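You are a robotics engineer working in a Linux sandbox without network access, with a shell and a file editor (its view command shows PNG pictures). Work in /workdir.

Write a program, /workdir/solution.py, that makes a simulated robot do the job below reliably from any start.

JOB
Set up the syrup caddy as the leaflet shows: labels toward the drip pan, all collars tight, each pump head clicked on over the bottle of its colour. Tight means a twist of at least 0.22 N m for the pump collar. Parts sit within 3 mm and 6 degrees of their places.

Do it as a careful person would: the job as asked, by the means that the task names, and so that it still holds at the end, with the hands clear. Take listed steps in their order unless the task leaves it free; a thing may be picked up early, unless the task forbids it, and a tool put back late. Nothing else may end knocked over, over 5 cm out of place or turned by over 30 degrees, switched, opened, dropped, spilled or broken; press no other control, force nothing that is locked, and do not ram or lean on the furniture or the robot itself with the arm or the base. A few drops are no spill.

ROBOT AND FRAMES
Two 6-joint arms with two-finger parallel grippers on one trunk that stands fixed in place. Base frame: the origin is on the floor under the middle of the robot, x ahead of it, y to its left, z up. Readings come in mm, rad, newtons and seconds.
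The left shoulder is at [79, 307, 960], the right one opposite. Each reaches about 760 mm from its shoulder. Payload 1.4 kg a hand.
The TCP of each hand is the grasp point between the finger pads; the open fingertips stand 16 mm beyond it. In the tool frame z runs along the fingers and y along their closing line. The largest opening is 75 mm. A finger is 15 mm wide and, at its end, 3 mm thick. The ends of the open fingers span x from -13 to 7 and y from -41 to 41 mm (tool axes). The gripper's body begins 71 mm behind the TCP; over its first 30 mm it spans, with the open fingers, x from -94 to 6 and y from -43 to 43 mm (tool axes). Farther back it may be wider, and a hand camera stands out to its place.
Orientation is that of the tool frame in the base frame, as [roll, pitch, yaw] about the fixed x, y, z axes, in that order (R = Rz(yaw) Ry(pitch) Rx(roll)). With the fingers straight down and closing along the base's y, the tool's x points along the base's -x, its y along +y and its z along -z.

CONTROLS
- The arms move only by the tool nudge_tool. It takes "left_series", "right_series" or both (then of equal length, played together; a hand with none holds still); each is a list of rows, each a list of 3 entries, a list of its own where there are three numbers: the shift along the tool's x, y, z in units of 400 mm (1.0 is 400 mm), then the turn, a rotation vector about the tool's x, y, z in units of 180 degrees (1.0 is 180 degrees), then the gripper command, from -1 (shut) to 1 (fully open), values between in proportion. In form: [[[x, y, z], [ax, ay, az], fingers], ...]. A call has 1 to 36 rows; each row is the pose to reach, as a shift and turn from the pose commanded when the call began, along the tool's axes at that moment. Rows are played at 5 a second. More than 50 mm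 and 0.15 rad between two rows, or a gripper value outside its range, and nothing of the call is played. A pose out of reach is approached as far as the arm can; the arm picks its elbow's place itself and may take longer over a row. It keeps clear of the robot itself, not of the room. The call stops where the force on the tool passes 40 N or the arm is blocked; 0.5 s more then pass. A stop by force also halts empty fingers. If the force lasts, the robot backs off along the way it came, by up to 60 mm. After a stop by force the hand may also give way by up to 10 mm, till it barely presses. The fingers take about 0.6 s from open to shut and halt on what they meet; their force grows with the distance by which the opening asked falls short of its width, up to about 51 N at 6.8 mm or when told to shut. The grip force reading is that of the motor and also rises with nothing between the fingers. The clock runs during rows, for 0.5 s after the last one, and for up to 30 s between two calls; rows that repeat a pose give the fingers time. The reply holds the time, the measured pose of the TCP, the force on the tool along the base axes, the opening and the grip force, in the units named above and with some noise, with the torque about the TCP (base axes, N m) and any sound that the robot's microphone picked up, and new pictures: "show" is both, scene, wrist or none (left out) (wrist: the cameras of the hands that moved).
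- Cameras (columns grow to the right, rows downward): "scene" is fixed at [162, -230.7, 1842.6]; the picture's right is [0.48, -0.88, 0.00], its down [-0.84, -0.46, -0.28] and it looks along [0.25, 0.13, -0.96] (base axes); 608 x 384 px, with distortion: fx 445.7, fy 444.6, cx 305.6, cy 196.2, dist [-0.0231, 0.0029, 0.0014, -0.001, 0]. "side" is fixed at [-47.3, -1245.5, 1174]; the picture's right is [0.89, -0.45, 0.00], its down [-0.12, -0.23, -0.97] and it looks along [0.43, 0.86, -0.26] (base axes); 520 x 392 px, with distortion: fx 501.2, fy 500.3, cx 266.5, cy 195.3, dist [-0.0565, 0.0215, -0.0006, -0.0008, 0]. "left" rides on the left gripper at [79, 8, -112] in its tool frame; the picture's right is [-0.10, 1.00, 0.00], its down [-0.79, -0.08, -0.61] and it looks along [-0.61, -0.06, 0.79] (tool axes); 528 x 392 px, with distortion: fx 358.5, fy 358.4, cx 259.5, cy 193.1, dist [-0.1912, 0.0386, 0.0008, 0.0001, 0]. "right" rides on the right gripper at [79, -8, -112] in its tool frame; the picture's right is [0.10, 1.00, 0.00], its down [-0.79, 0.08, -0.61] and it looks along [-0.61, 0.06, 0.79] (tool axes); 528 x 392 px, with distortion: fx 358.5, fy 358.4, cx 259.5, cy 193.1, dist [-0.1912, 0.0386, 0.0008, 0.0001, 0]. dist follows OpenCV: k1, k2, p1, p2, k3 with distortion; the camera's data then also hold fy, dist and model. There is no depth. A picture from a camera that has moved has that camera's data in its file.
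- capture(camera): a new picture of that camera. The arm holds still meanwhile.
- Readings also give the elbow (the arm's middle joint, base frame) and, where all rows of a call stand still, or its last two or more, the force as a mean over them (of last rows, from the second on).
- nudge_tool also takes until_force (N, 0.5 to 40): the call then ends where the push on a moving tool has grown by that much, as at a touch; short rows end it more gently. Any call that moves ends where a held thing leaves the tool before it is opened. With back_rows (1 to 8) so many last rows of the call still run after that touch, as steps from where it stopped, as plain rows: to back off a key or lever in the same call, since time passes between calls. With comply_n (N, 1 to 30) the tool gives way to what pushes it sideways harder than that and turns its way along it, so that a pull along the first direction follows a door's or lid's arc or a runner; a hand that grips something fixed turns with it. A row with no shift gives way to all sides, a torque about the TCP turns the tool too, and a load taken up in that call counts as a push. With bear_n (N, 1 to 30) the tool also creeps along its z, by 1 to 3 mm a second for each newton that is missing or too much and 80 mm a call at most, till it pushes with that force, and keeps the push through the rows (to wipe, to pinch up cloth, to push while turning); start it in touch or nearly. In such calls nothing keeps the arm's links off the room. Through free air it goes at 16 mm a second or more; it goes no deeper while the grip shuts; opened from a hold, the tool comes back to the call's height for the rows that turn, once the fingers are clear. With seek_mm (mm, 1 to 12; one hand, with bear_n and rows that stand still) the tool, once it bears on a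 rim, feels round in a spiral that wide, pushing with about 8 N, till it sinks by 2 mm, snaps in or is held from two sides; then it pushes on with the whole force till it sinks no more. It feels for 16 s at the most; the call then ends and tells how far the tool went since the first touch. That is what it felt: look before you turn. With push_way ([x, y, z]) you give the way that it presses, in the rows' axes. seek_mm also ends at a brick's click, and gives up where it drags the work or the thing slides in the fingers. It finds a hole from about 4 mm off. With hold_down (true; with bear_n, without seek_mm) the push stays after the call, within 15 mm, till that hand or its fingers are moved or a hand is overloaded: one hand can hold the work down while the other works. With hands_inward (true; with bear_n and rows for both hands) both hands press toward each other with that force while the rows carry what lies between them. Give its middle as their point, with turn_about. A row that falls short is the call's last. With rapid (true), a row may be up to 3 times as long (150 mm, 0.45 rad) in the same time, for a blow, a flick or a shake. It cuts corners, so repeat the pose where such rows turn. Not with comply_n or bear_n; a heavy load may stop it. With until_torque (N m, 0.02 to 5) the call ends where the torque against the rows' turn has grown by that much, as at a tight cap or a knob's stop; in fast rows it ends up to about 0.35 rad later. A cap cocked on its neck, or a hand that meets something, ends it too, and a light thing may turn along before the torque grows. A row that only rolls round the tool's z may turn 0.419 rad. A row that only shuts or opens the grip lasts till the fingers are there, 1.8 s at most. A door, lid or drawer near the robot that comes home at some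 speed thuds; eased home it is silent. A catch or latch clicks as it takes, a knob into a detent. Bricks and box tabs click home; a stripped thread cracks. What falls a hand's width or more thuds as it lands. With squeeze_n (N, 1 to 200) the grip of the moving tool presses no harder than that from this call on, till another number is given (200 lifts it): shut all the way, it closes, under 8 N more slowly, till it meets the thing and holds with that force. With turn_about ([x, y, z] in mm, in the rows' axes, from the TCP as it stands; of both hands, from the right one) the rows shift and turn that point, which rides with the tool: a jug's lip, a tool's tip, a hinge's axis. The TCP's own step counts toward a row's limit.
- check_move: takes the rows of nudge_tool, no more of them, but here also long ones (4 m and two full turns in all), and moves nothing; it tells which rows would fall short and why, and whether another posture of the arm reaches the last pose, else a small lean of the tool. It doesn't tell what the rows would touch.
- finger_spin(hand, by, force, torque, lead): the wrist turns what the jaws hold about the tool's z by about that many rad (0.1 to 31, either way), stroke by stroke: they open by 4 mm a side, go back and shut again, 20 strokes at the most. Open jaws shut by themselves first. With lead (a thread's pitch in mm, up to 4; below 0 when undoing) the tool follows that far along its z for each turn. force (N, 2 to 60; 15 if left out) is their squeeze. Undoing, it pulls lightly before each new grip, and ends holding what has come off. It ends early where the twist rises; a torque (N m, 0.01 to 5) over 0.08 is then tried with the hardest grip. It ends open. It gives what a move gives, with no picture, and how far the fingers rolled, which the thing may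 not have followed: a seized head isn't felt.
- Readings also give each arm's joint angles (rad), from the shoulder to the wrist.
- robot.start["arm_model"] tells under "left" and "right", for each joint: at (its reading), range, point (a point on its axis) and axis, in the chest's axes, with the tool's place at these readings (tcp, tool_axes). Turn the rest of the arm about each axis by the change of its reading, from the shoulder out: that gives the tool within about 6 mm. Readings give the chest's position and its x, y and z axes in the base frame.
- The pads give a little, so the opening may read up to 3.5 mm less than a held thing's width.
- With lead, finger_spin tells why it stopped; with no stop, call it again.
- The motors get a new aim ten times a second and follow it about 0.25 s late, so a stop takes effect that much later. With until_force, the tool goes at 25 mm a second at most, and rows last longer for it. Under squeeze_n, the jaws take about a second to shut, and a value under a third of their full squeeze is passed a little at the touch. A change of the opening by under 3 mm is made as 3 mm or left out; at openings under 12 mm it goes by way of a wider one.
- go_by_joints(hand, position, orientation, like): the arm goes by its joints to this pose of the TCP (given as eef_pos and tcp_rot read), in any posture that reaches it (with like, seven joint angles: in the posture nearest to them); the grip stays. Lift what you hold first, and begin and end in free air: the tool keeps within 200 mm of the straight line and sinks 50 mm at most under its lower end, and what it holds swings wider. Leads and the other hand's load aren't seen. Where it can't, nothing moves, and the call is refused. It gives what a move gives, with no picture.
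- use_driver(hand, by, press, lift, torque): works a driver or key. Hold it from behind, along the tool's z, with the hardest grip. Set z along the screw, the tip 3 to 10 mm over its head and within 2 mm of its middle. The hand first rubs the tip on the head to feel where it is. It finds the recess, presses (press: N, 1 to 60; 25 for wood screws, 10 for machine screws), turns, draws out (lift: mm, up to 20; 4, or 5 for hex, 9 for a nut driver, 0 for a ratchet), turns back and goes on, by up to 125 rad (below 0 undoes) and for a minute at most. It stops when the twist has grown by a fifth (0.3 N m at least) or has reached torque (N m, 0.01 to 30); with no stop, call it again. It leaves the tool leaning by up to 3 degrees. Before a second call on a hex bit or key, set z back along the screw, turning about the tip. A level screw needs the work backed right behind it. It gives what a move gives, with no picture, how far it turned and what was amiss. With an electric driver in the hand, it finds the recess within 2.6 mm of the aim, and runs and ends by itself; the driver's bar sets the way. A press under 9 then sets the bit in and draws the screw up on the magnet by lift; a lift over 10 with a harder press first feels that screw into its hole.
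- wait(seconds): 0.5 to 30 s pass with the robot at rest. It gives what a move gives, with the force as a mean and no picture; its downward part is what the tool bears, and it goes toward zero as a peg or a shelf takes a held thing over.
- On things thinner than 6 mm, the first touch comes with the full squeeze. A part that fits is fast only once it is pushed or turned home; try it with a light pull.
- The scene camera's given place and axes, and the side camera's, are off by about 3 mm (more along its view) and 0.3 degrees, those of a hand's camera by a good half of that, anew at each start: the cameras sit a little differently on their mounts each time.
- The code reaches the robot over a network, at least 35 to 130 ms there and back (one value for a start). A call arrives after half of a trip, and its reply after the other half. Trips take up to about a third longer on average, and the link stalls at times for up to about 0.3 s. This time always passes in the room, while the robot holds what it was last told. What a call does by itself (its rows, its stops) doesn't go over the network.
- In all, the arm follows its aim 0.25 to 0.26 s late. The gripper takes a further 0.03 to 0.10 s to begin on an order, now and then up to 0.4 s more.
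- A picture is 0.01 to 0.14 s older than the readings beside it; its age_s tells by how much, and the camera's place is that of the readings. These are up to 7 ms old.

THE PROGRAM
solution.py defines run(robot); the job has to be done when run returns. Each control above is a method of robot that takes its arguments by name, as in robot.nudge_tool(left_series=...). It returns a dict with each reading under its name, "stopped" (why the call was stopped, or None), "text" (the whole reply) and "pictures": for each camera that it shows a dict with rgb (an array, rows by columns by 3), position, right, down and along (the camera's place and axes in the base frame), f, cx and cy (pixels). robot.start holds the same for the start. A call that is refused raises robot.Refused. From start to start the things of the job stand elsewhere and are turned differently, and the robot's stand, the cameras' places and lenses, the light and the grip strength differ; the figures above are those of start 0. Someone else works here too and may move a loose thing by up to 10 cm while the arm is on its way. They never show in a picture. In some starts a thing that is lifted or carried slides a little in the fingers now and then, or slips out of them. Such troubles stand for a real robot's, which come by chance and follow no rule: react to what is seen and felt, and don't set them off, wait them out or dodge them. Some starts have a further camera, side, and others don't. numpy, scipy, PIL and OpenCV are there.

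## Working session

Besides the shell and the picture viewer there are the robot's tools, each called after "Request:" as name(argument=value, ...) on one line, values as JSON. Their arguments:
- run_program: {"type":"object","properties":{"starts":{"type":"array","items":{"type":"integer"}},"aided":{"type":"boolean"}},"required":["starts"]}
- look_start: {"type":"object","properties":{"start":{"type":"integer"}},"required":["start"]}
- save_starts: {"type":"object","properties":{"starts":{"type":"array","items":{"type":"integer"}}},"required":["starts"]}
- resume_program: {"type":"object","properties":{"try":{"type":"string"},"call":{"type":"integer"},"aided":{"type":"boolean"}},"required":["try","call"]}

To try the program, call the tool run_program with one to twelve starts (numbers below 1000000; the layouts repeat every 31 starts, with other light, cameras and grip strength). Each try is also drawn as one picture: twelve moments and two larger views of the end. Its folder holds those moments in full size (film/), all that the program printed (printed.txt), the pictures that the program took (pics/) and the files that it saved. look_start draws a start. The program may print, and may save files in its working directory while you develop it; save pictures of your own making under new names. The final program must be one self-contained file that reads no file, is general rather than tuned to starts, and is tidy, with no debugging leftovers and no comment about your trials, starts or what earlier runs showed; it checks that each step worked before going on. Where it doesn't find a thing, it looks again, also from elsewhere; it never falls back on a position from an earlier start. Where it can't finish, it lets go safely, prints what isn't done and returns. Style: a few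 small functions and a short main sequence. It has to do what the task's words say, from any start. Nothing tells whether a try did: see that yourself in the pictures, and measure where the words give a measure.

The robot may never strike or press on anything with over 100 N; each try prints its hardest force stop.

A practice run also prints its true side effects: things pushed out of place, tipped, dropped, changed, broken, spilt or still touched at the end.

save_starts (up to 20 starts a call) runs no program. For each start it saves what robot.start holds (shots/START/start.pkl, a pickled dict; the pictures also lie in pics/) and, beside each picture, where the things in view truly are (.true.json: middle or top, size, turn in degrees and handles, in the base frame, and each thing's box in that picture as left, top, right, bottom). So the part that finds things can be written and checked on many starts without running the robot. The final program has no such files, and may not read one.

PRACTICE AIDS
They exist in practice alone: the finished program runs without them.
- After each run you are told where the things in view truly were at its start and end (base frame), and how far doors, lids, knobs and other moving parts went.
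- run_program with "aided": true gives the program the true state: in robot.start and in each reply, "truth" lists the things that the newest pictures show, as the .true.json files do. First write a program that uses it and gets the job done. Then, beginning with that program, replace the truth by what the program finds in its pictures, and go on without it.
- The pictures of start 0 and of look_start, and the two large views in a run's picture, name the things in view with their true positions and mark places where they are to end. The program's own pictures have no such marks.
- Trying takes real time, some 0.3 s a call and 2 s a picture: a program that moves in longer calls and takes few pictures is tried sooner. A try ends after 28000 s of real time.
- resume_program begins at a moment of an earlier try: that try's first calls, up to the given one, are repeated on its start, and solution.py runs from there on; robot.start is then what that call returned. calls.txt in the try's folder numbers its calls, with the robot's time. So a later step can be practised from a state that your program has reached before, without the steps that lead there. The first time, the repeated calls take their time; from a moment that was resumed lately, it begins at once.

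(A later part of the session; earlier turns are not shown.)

```bash
cd /workdir && cat src/70_cell.py src/80_steps.py
```

```text
# ---------------------------------------------------------------- the robot at the table

TABLE_TOP = Shape([box(600, 0, TABLE - 100, TABLE, 500, 900)])
BODY = Shape([box(40, 0, 700, 856, 130, 433), box(-20, 0, 800, 2000, 43, 43, 43)]
             + [box(60, y, 800, 1250, 58, 58, 58) for y in (-300, 300)])
LEAFLET = Shape([box(0, 0, 0, 280, 10, 260)])


class Cell:
    def __init__(self, robot):
        self.robot, self.belief, self.things = robot, Belief(), []
        self.arms = [Arm(robot, side, self.belief) for side in SIDES]
        self.active = None

    def all(self, kind):
        return [t for t in self.things if t.kind == kind]

    def obstacles(self, *without):
        found = [(t.shape, t.pose()) for t in self.things if t not in without]
        for caddy in self.all("caddy"):
            found.append((LEAFLET, pose(rot([0, 0.25, 0]), caddy.pose()[:3, 3] + [160, -80, 0])))
        return found + [(BODY, np.eye(4)), (TABLE_TOP, np.eye(4))]

    def look(self, arm):
        """Takes a hand picture and measures everything in it."""
        picture = arm.picture()
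        return {thing: measure(picture, thing, self.things) for thing in self.things}

    def route(self, arm, goal):
        """Poses through which the hand and its load get to the goal with room to spare."""
        start, balls = arm.pose(), hand_balls(arm.opening)
        if arm.held:
            balls = np.vstack([balls, load_balls(arm.held, arm.held.local())])
        obstacles = self.obstacles(arm.held)
        ends = clearance(obstacles, [start, goal], balls)

        def leg(A, B):
            path = between(A, B, 12, 0.06)
            if min(slack(arm.s, T) for T in path[::2]) < min(0.06, slack(arm.s, start) - 0.01):
                return np.inf
            places = np.array([T[:3, 3] for T in path])
            need = np.minimum(22, np.minimum(*[gap - 2 + 0.25 * norm(places - T[:3, 3], axis=1)
                                               for gap, T in zip(ends, (start, goal))]))
            return len(path) + 30 * max(0, (need - clearance(obstacles, path, balls)).max())

        def raised(T):
            inward = unit(np.r_[[60, 300 * arm.s] - T[:2, 3], 0])
            ways = [shifted(T, UP * up + inward * back) for up in (0, 40, 80, 130, 190) for back in (0, 60, 130)]
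            return [W for W in ways if slack(arm.s, W) > 0.06]

        direct = leg(start, goal)
        if direct <= len(between(start, goal, 12, 0.06)):
            return [goal]
        outs = sorted(((leg(start, A), A) for A in raised(start)), key=lambda v: v[0])
        ins = sorted(((leg(B, goal), B) for B in raised(goal)), key=lambda v: v[0])
        homes = [flat(330, 230 * arm.s, z, -0.25 * arm.s - yaw_of(goal)) @ pose(goal[:3, :3]) for z in (960, 1030)]
        best = direct, [goal]
        for a, A in outs:
            for b, B in ins:
                for via in [[]] + [[H] for H in homes]:
                    stops = [A] + via + [B]
                    if a + b + sum(norm(P[:3, 3] - Q[:3, 3]) / 12 for P, Q in zip(stops, stops[1:])) < best[0] - 3:
                        cost = a + b + sum(leg(P, Q) for P, Q in zip(stops, stops[1:]))
                        best = min(best, (cost, stops + [goal]), key=lambda v: v[0])
        if best[0] > 400:
            raise Failed("no free way for the hand")
        return best[1]

    def park(self, arm):
        arm.glide(self.route(arm, pointing((200, 480 * arm.s, 1010), 50 * DEG * arm.s, 0)), 45)

    def travel(self, arm, goal, opening=None):
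        if self.active not in (None, arm):
            self.park(self.active)
        self.active = arm
        if opening is not None and abs(opening - arm.opening) > 2:
            arm.fingers(opening)
        arm.glide(self.route(arm, goal), 25 if arm.held else 40)

    def holds(self, thing, place, rise, room, options=None):
        """The ways (cost, arm, grasp, pose of the part) to hold a part at a place, the cheapest first."""
        obstacles, found = self.obstacles(thing), []
        for arm, k in options or [(arm, k) for arm in self.arms for k in range(len(GRASPS[thing.kind]))]:
            grasp = GRASPS[thing.kind][k]
            cost, turned = stance(arm.s, thing, grasp, place, rise, obstacles, GRIP_WIDTH[thing.kind] + room)
            if turned is not None:
                found.append((cost + awkwardness(grasp), arm, k, turned))
        return sorted(found, key=lambda v: v[0])

    def free_spots(self, thing):
        """Places on the table, between the parts, where one can be set down for a new grip."""
        grid = np.array([[x, y, TABLE + 10] for x in range(280, 500, 20) for y in range(-260, 261, 20)], float)
        room = np.min([shape.distance(carry(inv(T), grid)) for shape, T in self.obstacles(thing)[:-1]], axis=0)
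        cost = np.abs(grid[:, 0] - 380) + 0.5 * np.abs(grid[:, 1]) - 3 * np.minimum(room, 80)
        cost[(room < thing.shape.solids[:, 4:6].max() + 20) | ~self.on_table(grid)] = np.inf
        spots = []
        while len(spots) < 5 and cost.min() < np.inf:
            spots.append(grid[cost.argmin()])
            cost[norm(grid - spots[-1], axis=1) < 60] = np.inf
        return spots

    def on_table(self, points):
        return points[:, 0] > min(t.guess[0, 3] for t in self.things if t.parent is None)

    def next_move(self, thing, goal):
        """Arm, grasp and the part's poses at both ends; the last is a spot on the way where one grip won't do."""
        kind = thing.kind
        picks = self.holds(thing, thing.pose(), 108 if kind == "pump" else 25, GRIP_ROOM[kind])
        puts = self.holds(thing, goal, WAY_IN[kind], 3 if kind == "pan" else 8)
        puts = [p for p in puts if tilt_of(GRASPS[kind][p[2]]) < MOST_TILT[kind] * DEG] or puts
        plans = [(a + b, arm, k, P, Q, True) for a, arm, k, P in picks for b, other, j, Q in puts
                 if (other, j) == (arm, k)]
        if kind != "pump" and picks and puts and min([p[0] for p in plans] + [99]) > picks[0][0] + puts[0][0] + 3:
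            firsts, seconds = ({(arm, k): (cost, P) for cost, arm, k, P in found[:24]} for found in (picks, puts))
            for x, y, _ in self.free_spots(thing):
                for yaw in np.arange(0, 360 if TURNS[kind] < 24 else 1, 30) * DEG:
                    spot = flat(x, y, TABLE, yaw)
                    again = [c + seconds[arm, k][0] for c, arm, k, _ in self.holds(thing, spot, 25, GRIP_ROOM[kind], seconds)]
                    for c, arm, k, Q in self.holds(thing, spot, 25, 14, firsts):
                        cost = firsts[arm, k][0] + c + min(again + [30]) + 1
                        plans.append((cost, arm, k, firsts[arm, k][1], Q, False))
                if plans and min(p[0] for p in plans) < picks[0][0] + puts[0][0] + 4:
                    break
        if not plans:
            raise Failed(f"no way to reach the {thing.name} or its place")
        cost, arm, k, P, Q, last = min(plans, key=lambda v: v[0])
        return arm, GRASPS[kind][k], P, Q, last, cost


# ---------------------------------------------------------------- handling a part

SQUEEZE = {"pan": 30, "bottle": 40, "pump": 30, "collar": 30, "head": 200}


def reach_for(cell, arm, target, opening):
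    """Brings the open hand to the pose that target() gives, looking twice on the way."""
    cell.travel(arm, backed_off(target(), 55), opening)
    cell.look(arm)
    arm.glide([backed_off(target(), 24)], 14)
    cell.look(arm)
    arm.settle(backed_off(target(), 24), within=3)
    arm.glide([target()], 9)
    arm.settle(target(), within=1.5, tries=2)


def take_hold(arm, thing, turn):
    """Lets a gripped part ride on the hand: the pads have centred it and set it upright between them."""
    T = inv(arm.pose()) @ thing.pose() @ turn
    axis = unit(T[:3, 2] * [1, 0, 1])
    T[:3, :3] = rot(np.cross(T[:3, 2], axis)) @ T[:3, :3]
    if thing.kind in ("pan", "bottle"):
        T = T @ flat(yaw=np.pi / 4 - (np.arctan2(T[1, 0], T[1, 1]) + np.pi / 4) % (np.pi / 2))
    T[1, 3] = 0
    thing.put(T, spread(1.2, 1.2, 0.015, 0.03), arm)
    arm.held = thing


def pick(cell, arm, thing, grasp, turned):
    turn, width = inv(thing.pose()) @ turned, GRIP_WIDTH[thing.kind]
    reach_for(cell, arm, lambda: thing.pose() @ turn @ grasp, width + GRIP_ROOM[thing.kind])
    arm.fingers(0, squeeze_n=SQUEEZE[thing.kind])
    if not width - 6 < arm.opening < width + 3:
        raise Failed(f"the fingers missed the {thing.name}")
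    take_hold(arm, thing, turn)
    arm.glide([shifted(arm.pose(), UP * (108 if thing.kind == "pump" else 25))], 12)


def let_go(cell, arm, parent, T, doubt, room=12):
    arm.relax()
    thing, arm.held = arm.held, None
    arm.fingers(arm.opening + room)
    thing.put(T, doubt, parent)
    arm.glide([backed_off(arm.pose(), 55)], 14)
    cell.look(arm)


def set_down(cell, arm, spot):
    thing = arm.held
    cell.travel(arm, shifted(spot @ inv(thing.local()), UP * 20))
    cell.look(arm)
    T = spot @ inv(thing.local())
    arm.glide([shifted(T, UP * 6)], 8)
    arm.follow(arm.line([shifted(T, UP * -2)], 3), -1.5 * UP)
    P = thing.pose()
    let_go(cell, arm, None, flat(*P[:2, 3], TABLE, yaw_of(P)), spread(2, 0.3, 0.002, 0.04), 16)


def fetch(cell, thing, goal):
    """Gets a part into a grip in which it can be put at the goal; gives the arm and the turn it will have there."""
    for _ in range(4):
        arm, grasp, turned, end, last, _ = cell.next_move(thing, goal())
        say('move', thing.name, arm.side, last, 'tilt', np.degrees(tilt_of(grasp)).round(), 'yaws', np.degrees([yaw_of(turned @ grasp), yaw_of(end @ grasp)]).round(), end[:3, 3].round())
        turn = inv(goal()) @ end
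        pick(cell, arm, thing, grasp, turned)
        if last:
            return arm, turn
        set_down(cell, arm, end)
    raise Failed(f"no grip found for the {thing.name}")


# ---------------------------------------------------------------- screwing a collar on

def strokes(cell, collar):
    """The arm, its lean and the longest run of headings (falling) through which it can turn a collar."""
    place, obstacles, runs = collar.pose()[:3, 3] + UP * TIP_HEIGHT["collar"], cell.obstacles(collar), []
    yaws = np.arange(180, -181, -10) * DEG
    for arm in cell.arms:
        for tilt in (15, 10, 20, 25, 30, 35, 40):
            poses = [by_tip(place, yaw, tilt * DEG) for yaw in yaws]
            good = np.array([slack(arm.s, T) > 0.2 for T in poses]) & (clearance(obstacles, poses, hand_balls(48)) > 2)
            for run in np.split(np.arange(len(yaws)), np.flatnonzero(np.diff(good)) + 1):
                if good[run[0]] and len(run) > 3:
                    runs.append((len(run) - abs(tilt - 15) / 4 + (arm is cell.active), arm, tilt * DEG, yaws[run]))
    if not runs:
        raise Failed("no room to turn the collar")
    return max(runs, key=lambda v: v[0])[1:]


def tighten(cell, collar):
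    """Runs a collar down its thread with a light grip, then twists it tight with the hardest."""
    arm, tilt, yaws = strokes(cell, collar)
    say('strokes', arm.side, np.degrees([tilt, yaws[0], yaws[-1]]))

    def at(yaw):
        return by_tip(collar.pose()[:3, 3] + UP * TIP_HEIGHT["collar"], yaw, tilt)

    def arc(a, b):
        return [at(yaw) for yaw in np.linspace(a, b, int(abs(a - b) / 0.125) + 2)[1:]]

    def swing_back(yaw):
        arm.fingers(48)
        arm.follow(arc(yaw, yaws[0]))
        arm.settle(at(yaws[0]), within=2, tries=1)

    def turned_to():
        yaw = yaws[0] - (yaws[0] - yaw_of(arm.pose()) + 0.3) % (2 * np.pi) + 0.3
        collar.guess = shifted(collar.guess, -UP * (yaws[0] - yaw) * PITCH / (2 * np.pi))
        return yaw

    middle = yaws[len(yaws) // 2]
    reach_for(cell, arm, lambda: at(middle), 50)
    swing_back(middle)
    for _ in range(int(26 / (yaws[0] - yaws[-1])) + 4):
        arm.fingers(0, squeeze_n=14)
        try:
            arm.follow(arc(yaws[0], yaws[-1]), until_torque=0.15)
        except Stopped:
            swing_back(turned_to())
            arm.fingers(0, squeeze_n=200)
            for yaw in np.arange(yaws[0], max(yaws[-1], yaws[0] - 60 * DEG), -6 * DEG)[1:]:
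                arm.follow([at(yaw)])
                say('  twist', np.degrees(yaw), arm.moment)
                if arm.moment[2] > TIGHT:
                    arm.relax()
                    arm.fingers(48)
                    arm.glide([backed_off(arm.pose(), 55)], 14)
                    cell.belief.loosen(collar.slot, spread(0.5, 1.5, 0.01, 0))
                    cell.look(arm)
                    return
        swing_back(turned_to())
    raise Failed("the collar does not get tight")


PITCH, TIGHT = 2.0, 0.45
```

```bash
cd /workdir && cat dbg.py e12.py
```

```text
import pickle,os
LOG=[]
def tpose(t):
    T=flat(*t['centre'][:2],t['foot_top_z'][0],np.radians(t['yaw']))
    return T@flat(0,14.5,0) if 'head' in t['name'] else T
KINDS={'syrup caddy':'caddy','steel drip pan':'pan','syrup bottle':'bottle','syrup pump':'pump','pump collar':'collar','pump head':'head','rack':'rack'}
def kind_of(t):
    for k,v in KINDS.items():
        if t['name'].endswith(k): return v,(t['name'].split()[0] if v in('bottle','head') else None)
    return None,None
def overlay(pic,things,k=1,quals=None):
    im=cv2.resize(np.ascontiguousarray(pic.data['rgb'][...,::-1]),None,fx=k,fy=k,interpolation=cv2.INTER_CUBIC)
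    im[cv2.resize(pic.clear,None,fx=k,fy=k,interpolation=cv2.INTER_NEAREST)==0]//=2
    back=inv(pic.camera.pose())
    for t in things:
        uv=pic.trace(t.shape,back@t.pose(),[(o.shape,back@o.pose()) for o in things if o is not t],3)[0]
        for u,v in uv: cv2.circle(im,(int((u+.5)*k),int((v+.5)*k)),0,(0,255,0),-1)
        if len(uv) and quals and quals.get(t) is not None: cv2.putText(im,'%.2f'%quals[t],tuple(int(a) for a in uv.mean(0)*k),0,.4,(0,255,255),1)
    return im
class Spy:
    """wraps the robot: logs every call"""
    def __init__(s,robot):
        s.r=robot;s.start=robot.start;s.Refused=robot.Refused;s.n=0;s.truth=robot.start.get('truth',[]);s.clock=0
    def __getattr__(s,name):
        def call(**kw):
            r=getattr(s.r,name)(**kw);s.n+=1
            if r.get('truth'): s.truth=r['truth']
            s.clock=r.get('clock',s.clock)
            extra=[l for l in r.get('text','').split('\n') if l and name!='check_move' and not l.startswith(('clock','left_','right_','chest','left joints','right joints','taken','stopped','stops so far'))][:3]
            if r.get('stopped') or extra: say('!!',name,r.get('stopped'),extra)
            if 'left_eef_pos' in r: s.reply=r
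            s.text=r.get('text');return r
        return call
SPY=[None];OUT=[]
def say(*a):
    with np.printoptions(precision=1,suppress=True,linewidth=200):
        line=' '.join('%.2f'%v if isinstance(v,float) else str(v) for v in a)
    with open('say.txt','a') as f: f.write('[%d %.0fs] '%(SPY[0].n,SPY[0].clock)+line+'\n' if SPY[0] else line+'\n')
def true_of(t):
    c=[x for x in SPY[0].truth if kind_of(x)==(t.kind,t.colour) and 'size' in x]
    if not c: return None
    m=carry(t.pose(),np.array([0,-14.5*(t.kind=='head'),{'pump':67}.get(t.kind,t.shape.middle[2])]));x=min(c,key=lambda x:norm(x['centre']-m))
    return x,m
def report(t,tag=''):
    r=true_of(t)
    if r is None: return say(tag,t.name,'no truth')
    x,m=r;T=t.pose();say(tag,t.name,'true',x['centre'],'z',x['foot_top_z'],'yaw',x['yaw'],'tilt',x['tilt'],'| est-true',m-x['centre'],'yaw %.1f tilt %.1f'%(np.degrees(yaw_of(T)),np.degrees(np.arccos(min(1,T[2,2])))))
def snapshot(c,arm,full=True):
    d=dict(side=arm.side,opening=arm.opening,tool=arm.pose(),cam=arm.camera.pose(),mount=arm.camera.local(),things=[(t.kind,t.colour,t.pose(),t is arm.held) for t in c.things])
    if full: d['S']=[(lambda G:G@c.belief.P@G.T)(t.relative(arm.camera)[1]) for t in c.things]
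    return d
def spy_on(robot):
    SPY[0]=Spy(robot);look=Cell.look;os.makedirs('o',exist_ok=True);pic=Arm.picture;last=[None]
    def picture(a): last[0]=pic(a);return last[0]
    def look2(c,arm,*a,**k):
        pre=snapshot(c,arm);q=look(c,arm,*a,**k);pickle.dump(dict(pre=pre,post=snapshot(c,arm,False),data=last[0].data,truth=SPY[0].truth,q=[q.get(t) for t in c.things]),open('o/%04d.pkl'%SPY[0].n,'wb'))
        cv2.imwrite('o/%04d.jpg'%SPY[0].n,overlay(last[0],c.things,2,q),[1,85])
        if arm.held: report(arm.held,'  look q=%s w=%.1f'%(q.get(arm.held) and round(float(q[arm.held]),2),arm.opening))
        return q
    Arm.picture=picture;Cell.look=look2
    return SPY[0]
def aided_cell(robot):
    if len(robot.start.get('pictures',{}))<3:
        robot.start=dict(robot.wait(seconds=.5));robot.start['pictures']={k:robot.capture(camera=k)['pictures'][k] for k in('left','right','scene')}
    c=Cell(robot)
    for a in c.arms: a.resume();c.park(a)
    tr=robot.capture(camera='scene')['truth'];rng=np.random.default_rng(0)
    for t in tr:
        k,col=kind_of(t)
        if k: c.things.append(Thing(c.belief,k,col,tpose(t),spread(3,.3,.002,.03) if t['foot_top_z'][0]<741 else spread(2,1,.01,.03)))
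    c.things.sort(key=lambda t:list(SHAPES).index(t.kind))
    return c
def viewpoint(s,target,yaw,tilt,dist,up=18):
    T=pointing((0,0,0),yaw,tilt);a=(37.6-up)*DEG
    T[:3,3]=target-T[:3,:3]@(np.array([79,8*s,-112])+dist*np.array([-np.sin(a),0,np.cos(a)]));return T
def calibrate(c):
    C=c.all('caddy')[0].pose()[:3,3]
    for a in c.arms:
        h=np.arctan2(C[1]-300*a.s,C[0]-60)
        for dy in(0,-.7,.7):
            for tilt in np.arange(10,60,5)*DEG:
                T=viewpoint(a.s,C,h+dy,tilt,380)
                if slack(a.s,T)>.15: c.travel(a,T);c.look(a);break
        say(a.side,c.belief.x[a.zero]*1000)
def state(arm,tag):
    r=SPY[0].reply;s=arm.side;say(tag,'tip',carry(arm.pose(),TIP),'lag',carry(arm.command,TIP)-carry(arm.reading,TIP),'F',r[s+'_ft_force'],'M',r[s+'_moment'],'w',arm.opening,r[s+'_gripper_force'])

def tr(robot,arm,*things):
    robot.capture(camera=arm.side)
    for t in things: report(t)
def rel(seat,thing): return untwist(inv(seat)@thing.pose())*[1,1,1,57,57,57]
def peck(c,arm,seat,off,look=True):
    h=arm.held;P=h.local()[:3,3];target=lambda z:seat()@flat(*off,z)@inv(h.local())
    arm.glide([target(10)],8);c.look(arm);arm.settle(target(10),P,1,2);a=rel(seat(),h)
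    arm.glide([target(4)],2.5);b=rel(seat(),h);arm.settle(target(4),P,.7,2);b2=rel(seat(),h)
    arm.follow(arm.line([target(-3)],1.5));d=rel(seat(),h);arm.press(target(-4),-6*UP);e=rel(seat(),h)
    if look: c.look(arm)
    say('peck',off,'10:',a[:3],'4:',b[:3],b2[:3],'down',d[:3],'6N',e[:3],'seen',rel(seat(),h));state(arm,'   ')
    return e[2]<-3.5
def run(robot):
    robot=spy_on(robot);c=aided_cell(robot);caddy=c.all('caddy')[0];calibrate(c)
    try: tighten(c,max(c.all('collar'),key=lambda t:t.pose()[2,3]));report(max(c.all('collar'),key=lambda t:t.pose()[2,3]))
    except Failed as x: say('XX',repr(x))
    for colour,mode in (('red','spring'),('blue','seek'),('yellow','bear')):
      try:
        b=[t for t in c.all('bottle') if t.colour==colour][0];h=[t for t in c.all('head') if t.colour==colour][0];p=min(c.all('pump'),key=lambda t:norm(t.pose()[:2,3]-b.pose()[:2,3]))
        seat=lambda:flat(*carry(p.pose(),UP*134),yaw_of(caddy.pose()))
        arm,turn=fetch(c,h,lambda:seat()@flat(z=-8))
        c.travel(arm,seat()@flat(z=22)@inv(h.local()));c.look(arm)
        def lift(): arm.relax();arm.glide([shifted(arm.pose(),UP*14)],4);c.belief.loosen(b.slot,spread(.3,0,.008,0));c.belief.loosen(p.slot,spread(.7,0,.008,0))
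        if mode=='spring':
            for off in ((2.5,0),(-2.5,0),(0,2.5),(0,-2.5),(1.5,0),(-1.5,0),(0,1.5),(0,-1.5)): peck(c,arm,seat,off);lift()
        ok=False
        if mode=='seek':
            ok=peck(c,arm,seat,(3,1))
            if not ok:
                arm.relax();arm.heard=''
                try: arm.send([arm.command]*4,bear_n=10,seek_mm=6,push_way=list(arm.command[:3,:3].T@-UP))
                except Stopped as x: say('X',x)
                say(robot.text);arm.resume();c.look(arm);say('seek',rel(seat(),h));ok=rel(seat(),h)[2]<-3.5
                if not ok: lift()
        for off in ((0,0),(0,0),(1.2,0),(-1.2,0),(0,1.2),(0,-1.2)):
            if ok: break
            ok=peck(c,arm,seat,off,False)
            if not ok: lift()
        if not ok: say('no entry');continue
        T=arm.pose();arm.heard=''
        for f in (8,11,14,17,20,23,26,30,34):
            try:
                if mode!='bear': arm.press(T,-f*UP)
                else: arm.send([arm.command]*12,bear_n=min(f,30),push_way=list(arm.command[:3,:3].T@-UP))
            except Stopped as x: say('X',f,x);break
            say(f,rel(seat(),h),arm.heard);state(arm,'   ')
            if 'click' in arm.heard: break
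        if mode=='bear': arm.resume()
        arm.relax();c.look(arm);say('relaxed',rel(seat(),h))
        if mode=='spring':
            T=arm.pose();arm.press(T,4*UP);say('pull',rel(seat(),h));c.look(arm);report(b);arm.press(T,-3*UP)
        let_go(c,arm,None,h.pose(),spread(.7,2,.01,.03));report(h);report(b);report(p)
      except (Failed,TypeError) as x: say('XX',repr(x))
```

```bash
cd /workdir && cat t29.py t26.py t14.py load.py common.py mont.py; cat t30.py; ls runs; ls shots/0 shots/0/pics
```

```text
from load import *
import time
SYM=dict(caddy=360,rack=180,pan=180,bottle=90,head=360,collar=1)
for s in range(int(sys.argv[1]),40,2):
    t0=time.time();d=common.load(s)['pictures']['scene'];B=Belief();cam=Frame(B,camera_pose(d),spread(3,4,.005,.005));pic=Picture(d,cam)
    tr=[t for t in common.truth(s) if 'size' in t and kind_of(t)[0]];got=[];out=[]
    for k,col in [('caddy',None),('rack',None),('pan',None)]+[(k,c) for k in('bottle','head') for c in POCKETS]+[('collar',None)]*3:
        t=Thing(B,k,col,np.eye(4),np.ones(6));far=got[0].pose()[0,3]+130 if got else 700
        r=find(pic,t,got,((150+far)/2,0),((far-150)/2,600))
        if r[1] is None: out.append('%s:none'%k[:3]);continue
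        T=r[1];c=[tpose(x) for x in tr if kind_of(x)==(k,col)]
        if not c: out.append('%s:%.2f?'%(k[:3],r[0]))
        elif r[0]<.9: out.append('(%s %.1f/%.1f)'%(k[:3],r[2],r[0]-r[2]))
        else:
            P=min(c,key=lambda P:norm(P[:2,3]-T[:2,3]));e=norm(P[:2,3]-T[:2,3]);a=((np.degrees(yaw_of(T)-yaw_of(P))/SYM[k]+.5)%1-.5)*SYM[k]
            out.append('%.1f/%.1f'%(r[2],r[0]-r[2])+('' if e<18 and abs(a)<12 else '[%s %s %d %d]'%(k,col,e,a)))
        if r[0]>.9: t.guess=T;got.append(t)
    print(s,*out,'%.1fs'%(time.time()-t0),flush=True)
from load import *
from t14 import cell_of
def rim(shape,T):
    P=shape.edges[::12,:3].copy();P=carry(T,P);P[:,2]=TABLE+10;return P
for s in range(31):
    c=cell_of(s);C=c.all('caddy')[0];T=C.pose();out=[]
    if not c.all('rack'):
        ps=np.array([p.pose()[:3,3] for p in c.all('pump')]);d=ps[ps[:,0].argmax()]-ps[ps[:,0].argmin()]
        c.things.append(Thing(c.belief,'rack',None,flat(*ps[:,:2].mean(0),TABLE,np.arctan2(d[1],d[0])),np.ones(6)))
    oth=[t for t in c.things if t.kind not in('caddy','pump')];R={t:rim(t.shape,t.pose()) for t in oth}
    front=min(t.pose()[0,3] for t in c.things)
    for panfree in (0,1):
      best=[]
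      for dx in range(0,-241,-15):
        for dy in range(-200,201,20):
            G=shifted(T,(dx,dy,0))
            if G[0,3]<front+30: continue
            rad=max(min(np.hypot(p[0]-60,p[1]-y) for y in(-300,300)) for p in carry(G,np.array(list(POCKETS.values()),float)))
            if rad>505: continue
            path=[shifted(T,np.array((dx,dy,0))*k) for k in np.linspace(0,1,8)]
            hit=[]
            for t in oth:
                if panfree and t.kind=='pan': continue
                g=[C.shape.distance(carry(inv(P),R[t])).min() for P in path]
                if min(g)<min(25,g[0]-3): hit.append(t.kind)
            if 'rack' in hit: continue
            best.append((max(rad-465,0)*3+np.hypot(dx,dy)*.15+50*len(hit),dx,dy,int(rad),hit))
      out.append(min(best)[1:] if best else None)
    print(s,T[:2,3],out,flush=True)
from load import *
from t13 import goal
import time
def cell_of(s):
    class R: start=common.load(s)
    c=Cell(R)
    for t in common.truth(s):
        k,col=kind_of(t)
        if k: c.things.append(Thing(c.belief,k,col,tpose(t),spread(4,.3,.002,.04)))
    return c
if __name__=='__main__':
  for s in range(int(sys.argv[1]),31,2):
    c=cell_of(s);C=c.all('caddy')[0].pose();out=[];t0=time.time()
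    for kind in ('pan','bottle','pump','collar','head'):
        ts=c.all(kind);o=''
        if kind=='pump': ts.sort(key=lambda t:t.pose()[0,3])
        for i,t in enumerate(ts):
            P=goal(t,C,t.colour or list(POCKETS)[i]);o+=' '
            try:
              for n in range(4):
                arm,G,_,Q,last,cost=c.next_move(t,P);t.put(Q,np.ones(6));o+='%s%d'%(arm.side[0],round(np.degrees(np.arccos(-G[2,2]))))
                if last: o+='(%d)'%cost;break
            except Failed: o+='---'
            t.put(P,np.ones(6))
        out.append(o)
    print('%2d'%s,'|'.join(out),'%.0fs'%(time.time()-t0),flush=True)
import glob,sys
for f in sorted(glob.glob('/workdir/src/*.py')): exec(compile(open(f).read(),f,'exec'))
exec(open('/workdir/dbg.py').read())
from mont import mont
import common
np.set_printoptions(precision=2,suppress=True,linewidth=190)
import json,pickle,glob,numpy as np,cv2
def load(s): return pickle.load(open(f'/workdir/shots/{s}/start.pkl','rb'))
def truth(s):
    out=[]
    for f in sorted(glob.glob(f'/workdir/shots/{s}/pics/*.true.json')):
        for t in json.load(open(f))['things']:
            if not any(o['name']==t['name'] and np.allclose(o['centre'],t['centre'],atol=2) for o in out): out.append(t)
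    return out
def project(cam,P):
    P=np.atleast_2d(np.asarray(P,float))-cam['position']
    x=P@cam['right'];y=P@cam['down'];z=P@cam['along']
    x=x/z;y=y/z;r2=x*x+y*y;k1,k2,p1,p2,k3=cam['dist']
    g=1+k1*r2+k2*r2*r2+k3*r2**3
    return np.c_[cam['f']*(x*g+2*p1*x*y+p2*(r2+2*x*x))+cam['cx'],cam['fy']*(y*g+p1*(r2+2*y*y)+2*p2*x*y)+cam['cy']]
def ortho(cam,z,x0=150,x1=900,y0=-650,y1=600,s=1.0):
    xs=np.arange(x1,x0,-s);ys=np.arange(y1,y0,-s)
    X,Y=np.meshgrid(xs,ys,indexing='ij')
    uv=project(cam,np.c_[X.ravel(),Y.ravel(),np.full(X.size,z)]).astype(np.float32).reshape(*X.shape,2)
    return cv2.remap(cam['rgb'],uv[...,0],uv[...,1],cv2.INTER_CUBIC)
def grid(im,x0,y0,x1,y1,k,step=20):
    c=cv2.resize(im[y0:y1,x0:x1],None,fx=k,fy=k,interpolation=cv2.INTER_CUBIC)
    for x in range((x0+step-1)//step*step,x1,step):
        X=int((x-x0+.5)*k);cv2.line(c,(X,0),(X,8),(0,255,255),1);cv2.putText(c,str(x),(X-12,20),0,0.4,(0,255,255),1)
    for y in range((y0+step-1)//step*step,y1,step):
        Y=int((y-y0+.5)*k);cv2.line(c,(0,Y),(8,Y),(0,255,255),1);cv2.putText(c,str(y),(10,Y+4),0,0.4,(0,255,255),1)
    return c
import sys,cv2,numpy as np,os
def mont(ims,cols,scale=1.0,names=None):
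    out=[]
    h=max(i.shape[0] for i in ims);w=max(i.shape[1] for i in ims)
    for k,im in enumerate(ims):
        c=np.zeros((h,w,3),np.uint8);c[:im.shape[0],:im.shape[1]]=im
        c=cv2.resize(c,None,fx=scale,fy=scale,interpolation=cv2.INTER_CUBIC if scale>1 else cv2.INTER_AREA)
        if names: cv2.putText(c,str(names[k]),(3,14),0,0.5,(0,255,255),1)
        out.append(c)
    while len(out)%cols: out.append(out[0]*0)
    return np.vstack([np.hstack(out[i:i+cols]) for i in range(0,len(out),cols)])
if __name__=='__main__':
    cols=int(sys.argv[1]);sc=float(sys.argv[2]);fs=sys.argv[3:]
    cv2.imwrite('/workdir/view/a.png',mont([cv2.imread(f) for f in fs],cols,sc,[os.path.basename(f)[:-4] for f in fs]))
from load import *
for s,k in ((2,'collar'),(37,'collar'),(6,'collar'),(20,'collar'),(30,'collar'),(32,'collar'),(17,'caddy'),(17,'collar'),(12,'caddy'),(27,'pan'),(6,'pan')):
    d=common.load(s)['pictures']['scene'];B=Belief();cam=Frame(B,camera_pose(d),np.ones(6));pic=Picture(d,cam);pic.paints
    R=ratios(pic)-cam.table;out=[]
    for t in common.truth(s):
        if 'size' in t and kind_of(t)[0]==k:
            P={'collar':[[x,y,15] for x in(-9,0,9) for y in(-9,0,9)],'caddy':[[x,y,z] for x in(-110,-39,39,110) for y,z in((28,42),(58,42),(-38,12),(-3,42))],'pan':[[x,0,18] for x in range(-90,90,7)]}[k]
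            uv=pic.pixels(carry(inv(cam.pose())@tpose(t),np.array(P,float)));out.append((np.median(pic.read(R,uv),0),pic.read(pic.paints[k],uv).mean().round(2),pic.read(pic.paints['table'],uv).mean().round(2)))
    print(s,k,cam.table,*out)
003_start15
004_start0
005_start10
006_start10
007_start10
008_start10
009_start27
009_start7
009_start9
010_start9
011_start28
012_start28
013_start28
014_start28
015_start28
016_start17
016_start28
016_start3
017_start28
shots/0:
pics
start.pkl

shots/0/pics:
000_left.json
000_left.png
000_left.true.json
000_right.json
000_right.png
000_right.true.json
000_scene.json
000_scene.png
000_scene.true.json
000_side.json
000_side.png
000_side.true.json
```

View /workdir/start0/pics/000_scene.png

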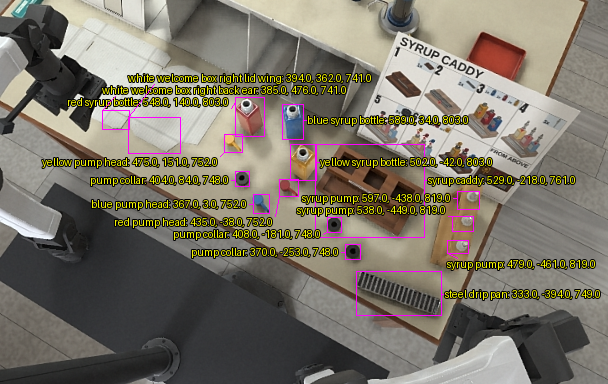

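```bash
cd /workdir && cat e7.py | head -60; echo ----; cat runs/012_start28/say.txt | cut -c1-220 | head -70; ls runs/012_start28 | head -20; ls runs/012_start28/o | wc -l
```

```text
def insert(cell,arm,seat,stages,low=np.zeros(3)):
    thing=arm.held
    target=lambda h: seat()@flat(z=h)@inv(thing.local())
    cell.travel(arm,target(stages[0]+8));cell.look(arm)
    for h0,h1 in zip(stages,stages[1:]):
        line_up(cell,arm,lambda:target(h0),carry(thing.local(),low),.9,3)
        say('hover',h0,untwist(inv(seat())@thing.pose())*[1,1,1,57,57,57])
        arm.creep(target(h0),target(h1),1.5 if h0-h1<40 else 3);d=untwist(inv(seat())@thing.pose())*[1,1,1,57,57,57];say('down',h1,d);state(arm,'down');cell.look(arm)
def run(robot):
    robot=spy_on(robot);c=aided_cell(robot);calibrate(c);caddy=c.all('caddy')[0]
    bs=c.all('bottle');ps=sorted(c.all('pump'),key=lambda t:t.pose()[0,3])
    for b,p in zip(bs,ps):
        P=flat(z=26)
        arm,turn=fetch(c,p,lambda:b.pose()@P)
        insert(c,arm,lambda:b.pose()@P@turn,[106,40,-4])
        let_go(c,arm,b,P,spread(.7,1.5,.01,.01));report(p);report(b)
    b=bs[1];k=c.all('collar')[1];P=flat(z=120)
    arm,turn=fetch(c,k,lambda:b.pose()@P)
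    insert(c,arm,lambda:b.pose()@P@turn,[45,32,-10])
    let_go(c,arm,b,P,spread(.7,4,.01,.01));report(k);report(b)
----
[15 455s] left [ 17.5   0.   -1.9 -42.8  23.7 -55.2]
[22 467s] right [ 0.2 -1.9 -2.7 -1.2 17.  32.3]
[22 467s] move pump right True tilt 25.00 yaws [-4. 18.] [495. -94. 777.]
[30 481s]   look q=0.41 w=13.3 pump true [330.0, -351.0, 819.0] z [752.0, 886.0] yaw -94.00 tilt 0 | est-true [-0.3 -0.3  0.1] yaw -3.9 tilt 0.3
[32 485s]   look q=0.52 w=12.9 pump true [328.0, -350.0, 922.0] z [854.0, 989.0] yaw -94.00 tilt 1 | est-true [ 0.6 -0.8 -0.2] yaw -3.9 tilt 0.5
[34 490s]   look q=0.57 w=12.9 pump true [493.0, -94.0, 960.0] z [893.0, 1027.0] yaw -72.00 tilt 0 | est-true [ 1.3 -0.6  0.2] yaw 18.5 tilt 0.5
[39 498s]   look q=0.58 w=12.9 pump true [494.0, -92.0, 948.0] z [881.0, 1015.0] yaw -72.00 tilt 1 | est-true [ 0.4 -1.3  0.1] yaw 18.3 tilt 0.5
[39 498s] hover 106 [ -0.8   0.2 103.7  -0.2   0.4  -0. ]
[40 505s] down 40 [-2.   0.5 36.3 -0.2  0.5  0.2]
[40 505s] down tip [494.3 -93.2 919.9] lag [0.8 1.8 5.5] F [-0.9, 0.3, -1.1] M [-0.02, -0.01, 0.0] w 12.90 25.50
[41 505s]   look q=0.62 w=12.9 pump true [493.0, -94.0, 881.0] z [813.0, 948.0] yaw -72.00 tilt 1 | est-true [ 0.7 -0.7 -0.2] yaw 18.5 tilt 0.8
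[45 512s]   look q=0.63 w=12.9 pump true [494.0, -93.0, 883.0] z [816.0, 951.0] yaw -72.00 tilt 0 | est-true [ 0.6 -0.7  0.5] yaw 18.5 tilt 0.3
[45 512s] hover 40 [-0.5  0.1 39.1 -0.1  0.1  0. ]
[46 517s] down -4 [ 3.3  0.9  1.3  0.1 -0.8  0. ]
[46 517s] down tip [496.9 -92.7 884.8] lag [-0.3  0.7 -1.3] F [1.6, -0.1, 1.5] M [0.02, 0.05, -0.02] w 12.90 25.80
[47 517s]   look q=0.54 w=12.9 pump true [496.0, -92.0, 845.0] z [778.0, 912.0] yaw -72.00 tilt 0 | est-true [ 0.3 -1.  -0.4] yaw 18.4 tilt 0.7
[50 520s]  pump true [496.0, -93.0, 845.0] z [778.0, 912.0] yaw -72.00 tilt 0 | est-true [-0.9 -0.6  0.7] yaw -101.2 tilt 0.2
[50 520s]  yellow bottle true [495.0, -93.0, 815.0] z [752.0, 878.0] yaw -101.00 tilt 0 | est-true [ 0.  -0.8 -0.5] yaw -101.2 tilt 0.1
[50 520s] move pump right True tilt 25.00 yaws [-4. 19.] [ 481. -169.  778.]
[60 537s]   look q=0.25 w=12.9 pump true [388.0, -355.0, 819.0] z [752.0, 886.0] yaw -94.00 tilt 0 | est-true [ 0.9 -1.6 -0.2] yaw -4.0 tilt 0.1
[62 541s]   look q=0.61 w=12.9 pump true [386.0, -355.0, 917.0] z [850.0, 984.0] yaw -94.00 tilt 1 | est-true [ 0.  -0.9  1.1] yaw -4.0 tilt 0.3
[64 545s]   look q=0.65 w=12.9 pump true [480.0, -169.0, 951.0] z [883.0, 1018.0] yaw -71.00 tilt 2 | est-true [-0.2 -1.9  1.7] yaw 19.0 tilt 1.3
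[69 554s]   look q=0.62 w=12.9 pump true [481.0, -168.0, 949.0] z [882.0, 1016.0] yaw -71.00 tilt 0 | est-true [-0.6 -1.6  1.3] yaw 19.4 tilt 0.0
[69 554s] hover 106 [ -0.4   0.1 105.7  -0.   -0.    0.1]
[70 561s] down 40 [ 0.5 -0.5 41.4 -0.1 -0.1 -0. ]
[70 561s] down tip [ 482.2 -169.7  924.2] lag [1.5 1.3 1.5] F [0.2, -0.1, 0.3] M [-0.01, 0.02, 0.02] w 12.90 31.50
[71 561s]   look q=0.63 w=12.9 pump true [482.0, -169.0, 885.0] z [818.0, 952.0] yaw -71.00 tilt 0 | est-true [-0.7 -1.5  1.2] yaw 19.2 tilt 0.1
[75 567s]   look q=0.63 w=12.9 pump true [482.0, -168.0, 884.0] z [816.0, 951.0] yaw -71.00 tilt 0 | est-true [-1.4 -0.9  0.9] yaw 19.5 tilt 0.1
[75 567s] hover 40 [ 0.   0.7 40.2 -0.  -0.1  0.2]
[76 573s] down -4 [-0.1  0.2  1.3 -0.1 -0.2  0.1]
[76 573s] down tip [ 481.6 -169.   883.9] lag [ 1.7  1.  -3.8] F [-1.2, -0.4, 2.1] M [0.01, 0.08, 0.03] w 12.90 32.20
[77 573s]   look q=0.59 w=12.9 pump true [482.0, -168.0, 845.0] z [778.0, 912.0] yaw -71.00 tilt 0 | est-true [-1.5 -1.7  0.7] yaw 19.4 tilt 0.3
[80 576s]  pump true [481.0, -169.0, 845.0] z [778.0, 912.0] yaw -71.00 tilt 0 | est-true [-0.  -0.5  0.9] yaw -100.7 tilt 0.1
[80 576s]  red bottle true [481.0, -169.0, 815.0] z [752.0, 878.0] yaw -101.00 tilt 0 | est-true [-0.  -0.5 -0.3] yaw -100.7 tilt 0.1
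[80 576s] move pump right True tilt 25.00 yaws [-4.  3.] [ 467. -247.  778.]
[89 590s]   look q=0.46 w=12.9 pump true [447.0, -359.0, 819.0] z [752.0, 886.0] yaw -94.00 tilt 0 | est-true [ 1.9 -0.6 -0.5] yaw -4.0 tilt 0.5
[91 594s]   look q=0.53 w=12.9 pump true [447.0, -359.0, 917.0] z [850.0, 985.0] yaw -94.00 tilt 1 | est-true [ 2.  -0.6  0. ] yaw -3.9 tilt 0.9
[93 597s]   look q=0.63 w=12.9 pump true [466.0, -242.0, 952.0] z [885.0, 1020.0] yaw -86.00 tilt 1 | est-true [ 0.6 -1.4  0.4] yaw 3.8 tilt 0.9
[98 606s]   look q=0.56 w=12.9 pump true [464.0, -246.0, 953.0] z [886.0, 1020.0] yaw -87.00 tilt 1 | est-true [ 1.5 -0.7  0.2] yaw 3.2 tilt 0.7
[98 606s] hover 106 [ -0.   -0.3 108.4  -0.1  -0.3  -0.1]
[99 613s] down 40 [ 1.7  0.7 42.1  0.1 -0.2 -0. ]
[99 613s] down tip [ 467.7 -246.8  925.6] lag [-0.3  0.3 -0.7] F [1.1, -0.2, 0.0] M [0.0, 0.01, 0.0] w 12.90 25.40
[100 613s]   look q=0.56 w=12.9 pump true [466.0, -246.0, 887.0] z [820.0, 954.0] yaw -87.00 tilt 0 | est-true [ 1.  -0.7 -0.7] yaw 3.3 tilt 0.5
[102 616s]   look q=0.56 w=12.9 pump true [465.0, -247.0, 885.0] z [818.0, 952.0] yaw -87.00 tilt 0 | est-true [ 1.3  0.1 -0.6] yaw 3.2 tilt 0.4
[102 616s] hover 40 [-0.1 -0.3 39.6 -0.  -0.  -0.2]
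[103 621s] down -4 [ 2.6  0.5  0.   0.1 -0.6 -0.1]
[103 621s] down tip [ 468.2 -247.   883.5] lag [ 0.1 -0.4 -2.5] F [-0.8, -0.7, 0.7] M [-0.01, 0.06, 0.06] w 12.90 25.70
[104 621s]   look q=0.54 w=12.9 pump true [467.0, -246.0, 845.0] z [778.0, 912.0] yaw -87.00 tilt 1 | est-true [ 1.1 -0.3 -0.4] yaw 3.3 tilt 1.0
[107 625s]  pump true [466.0, -246.0, 845.0] z [778.0, 912.0] yaw -87.00 tilt 0 | est-true [ 0.6 -0.9  0.3] yaw -101.5 tilt 0.4
[107 625s]  blue bottle true [466.0, -246.0, 815.0] z [752.0, 878.0] yaw -100.00 tilt 0 | est-true [ 0.8 -0.8 -0.3] yaw -101.5 tilt 0.4
[107 625s] move collar right True tilt 20.00 yaws [49. 19.] [ 481. -169.  872.]
[116 640s]   look q=0.84 w=34.3 collar true [377.0, 37.0, 748.0] z [740.0, 756.0] yaw 34.00 tilt 0 | est-true [-0.   0.9 -0.4] yaw 48.9 tilt 0.2
[118 642s]   look q=0.65 w=34.3 collar true [373.0, 33.0, 758.0] z [750.0, 766.0] yaw 34.00 tilt 1 | est-true [-0.   0.9 -0.3] yaw 48.9 tilt 1.5
[120 647s]   look q=0.81 w=34.3 collar true [480.0, -166.0, 936.0] z [928.0, 944.0] yaw 5.00 tilt 0 | est-true [ 1.9  0.3 -0.7] yaw 19.6 tilt 0.2
[125 656s]   look q=0.72 w=34.3 collar true [481.0, -169.0, 926.0] z [918.0, 934.0] yaw 4.00 tilt 0 | est-true [ 1.7 -0.6 -1. ] yaw 19.2 tilt 0.1
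[130 665s]   look q=0.72 w=34.3 collar true [481.0, -170.0, 929.0] z [921.0, 937.0] yaw 4.00 tilt 0 | est-true [ 1.  -0.2 -0.6] yaw 19.0 tilt 0.4
[132 668s]   look q=0.7 w=34.3 collar true [479.0, -170.0, 925.0] z [917.0, 933.0] yaw 4.00 tilt 0 | est-true [ 2.  -0.4 -0.8] yaw 19.1 tilt 0.3
[132 668s] hover 45 [-0.5 -0.7 44.7 -0.   0.3 -0. ]
[133 672s] down 32 [ 0.4 -0.5 31.5 -0.   0.3  0. ]
[133 672s] down tip [ 482.2 -170.3  906.1] lag [0.1 0.6 1.3] F [0.3, -0.7, 0.0] M [-0.05, 0.01, -0.01] w 34.30 26.30
[134 672s]   look q=0.71 w=34.3 collar true [481.0, -169.0, 911.0] z [903.0, 919.0] yaw 4.00 tilt 0 | est-true [ 1.  -0.7 -0.3] yaw 19.1 tilt 0.3
[139 681s]   look q=0.72 w=34.3 collar true [479.0, -171.0, 911.0] z [903.0, 919.0] yaw 4.00 tilt 0 | est-true [ 1.9  0.3 -0.9] yaw 19.0 tilt 0.2
[144 690s]   look q=0.75 w=34.3 collar true [478.0, -169.0, 913.0] z [905.0, 920.0] yaw 4.00 tilt 0 | est-true [ 1.5 -0.6 -1.3] yaw 19.2 tilt 0.4
[148 696s]   look q=0.72 w=34.3 collar true [479.0, -169.0, 912.0] z [904.0, 920.0] yaw 4.00 tilt 0 | est-true [ 1.9 -0.5 -0.4] yaw 19.1 tilt 0.1
[148 696s] hover 32 [-0.2  0.2 32.1 -0.1  0.  -0. ]
[149 702s] down -10 [ 1.1 -0.1  1.7 -0.1 -0.7  0. ]
[149 702s] down tip [ 482.6 -169.8  876.4] lag [-0.1 -0.8 -9.2] F [-1.5, -0.8, 4.5] M [0.03, 0.08, -0.03] w 34.30 26.10
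[150 702s]   look q=0.5 w=34.3 collar true [481.0, -169.0, 882.0] z [874.0, 890.0] yaw 5.00 tilt 0 | est-true [ 1.2 -0.4 -0.9] yaw 19.1 tilt 0.7
[153 706s]  collar true [481.0, -170.0, 882.0] z [874.0, 890.0] yaw 5.00 tilt 0 | est-true [ 0.8  0.2 -0.8] yaw -100.9 tilt 0.1
[153 706s]  red bottle true [481.0, -170.0, 815.0] z [752.0, 878.0] yaw -100.00 tilt 0 | est-true [ 0.2  0.3 -0.2] yaw -100.9 tilt 0.0
calls.txt
film
film.png
o
pics
printed.txt
say.txt
solution.py
100
```

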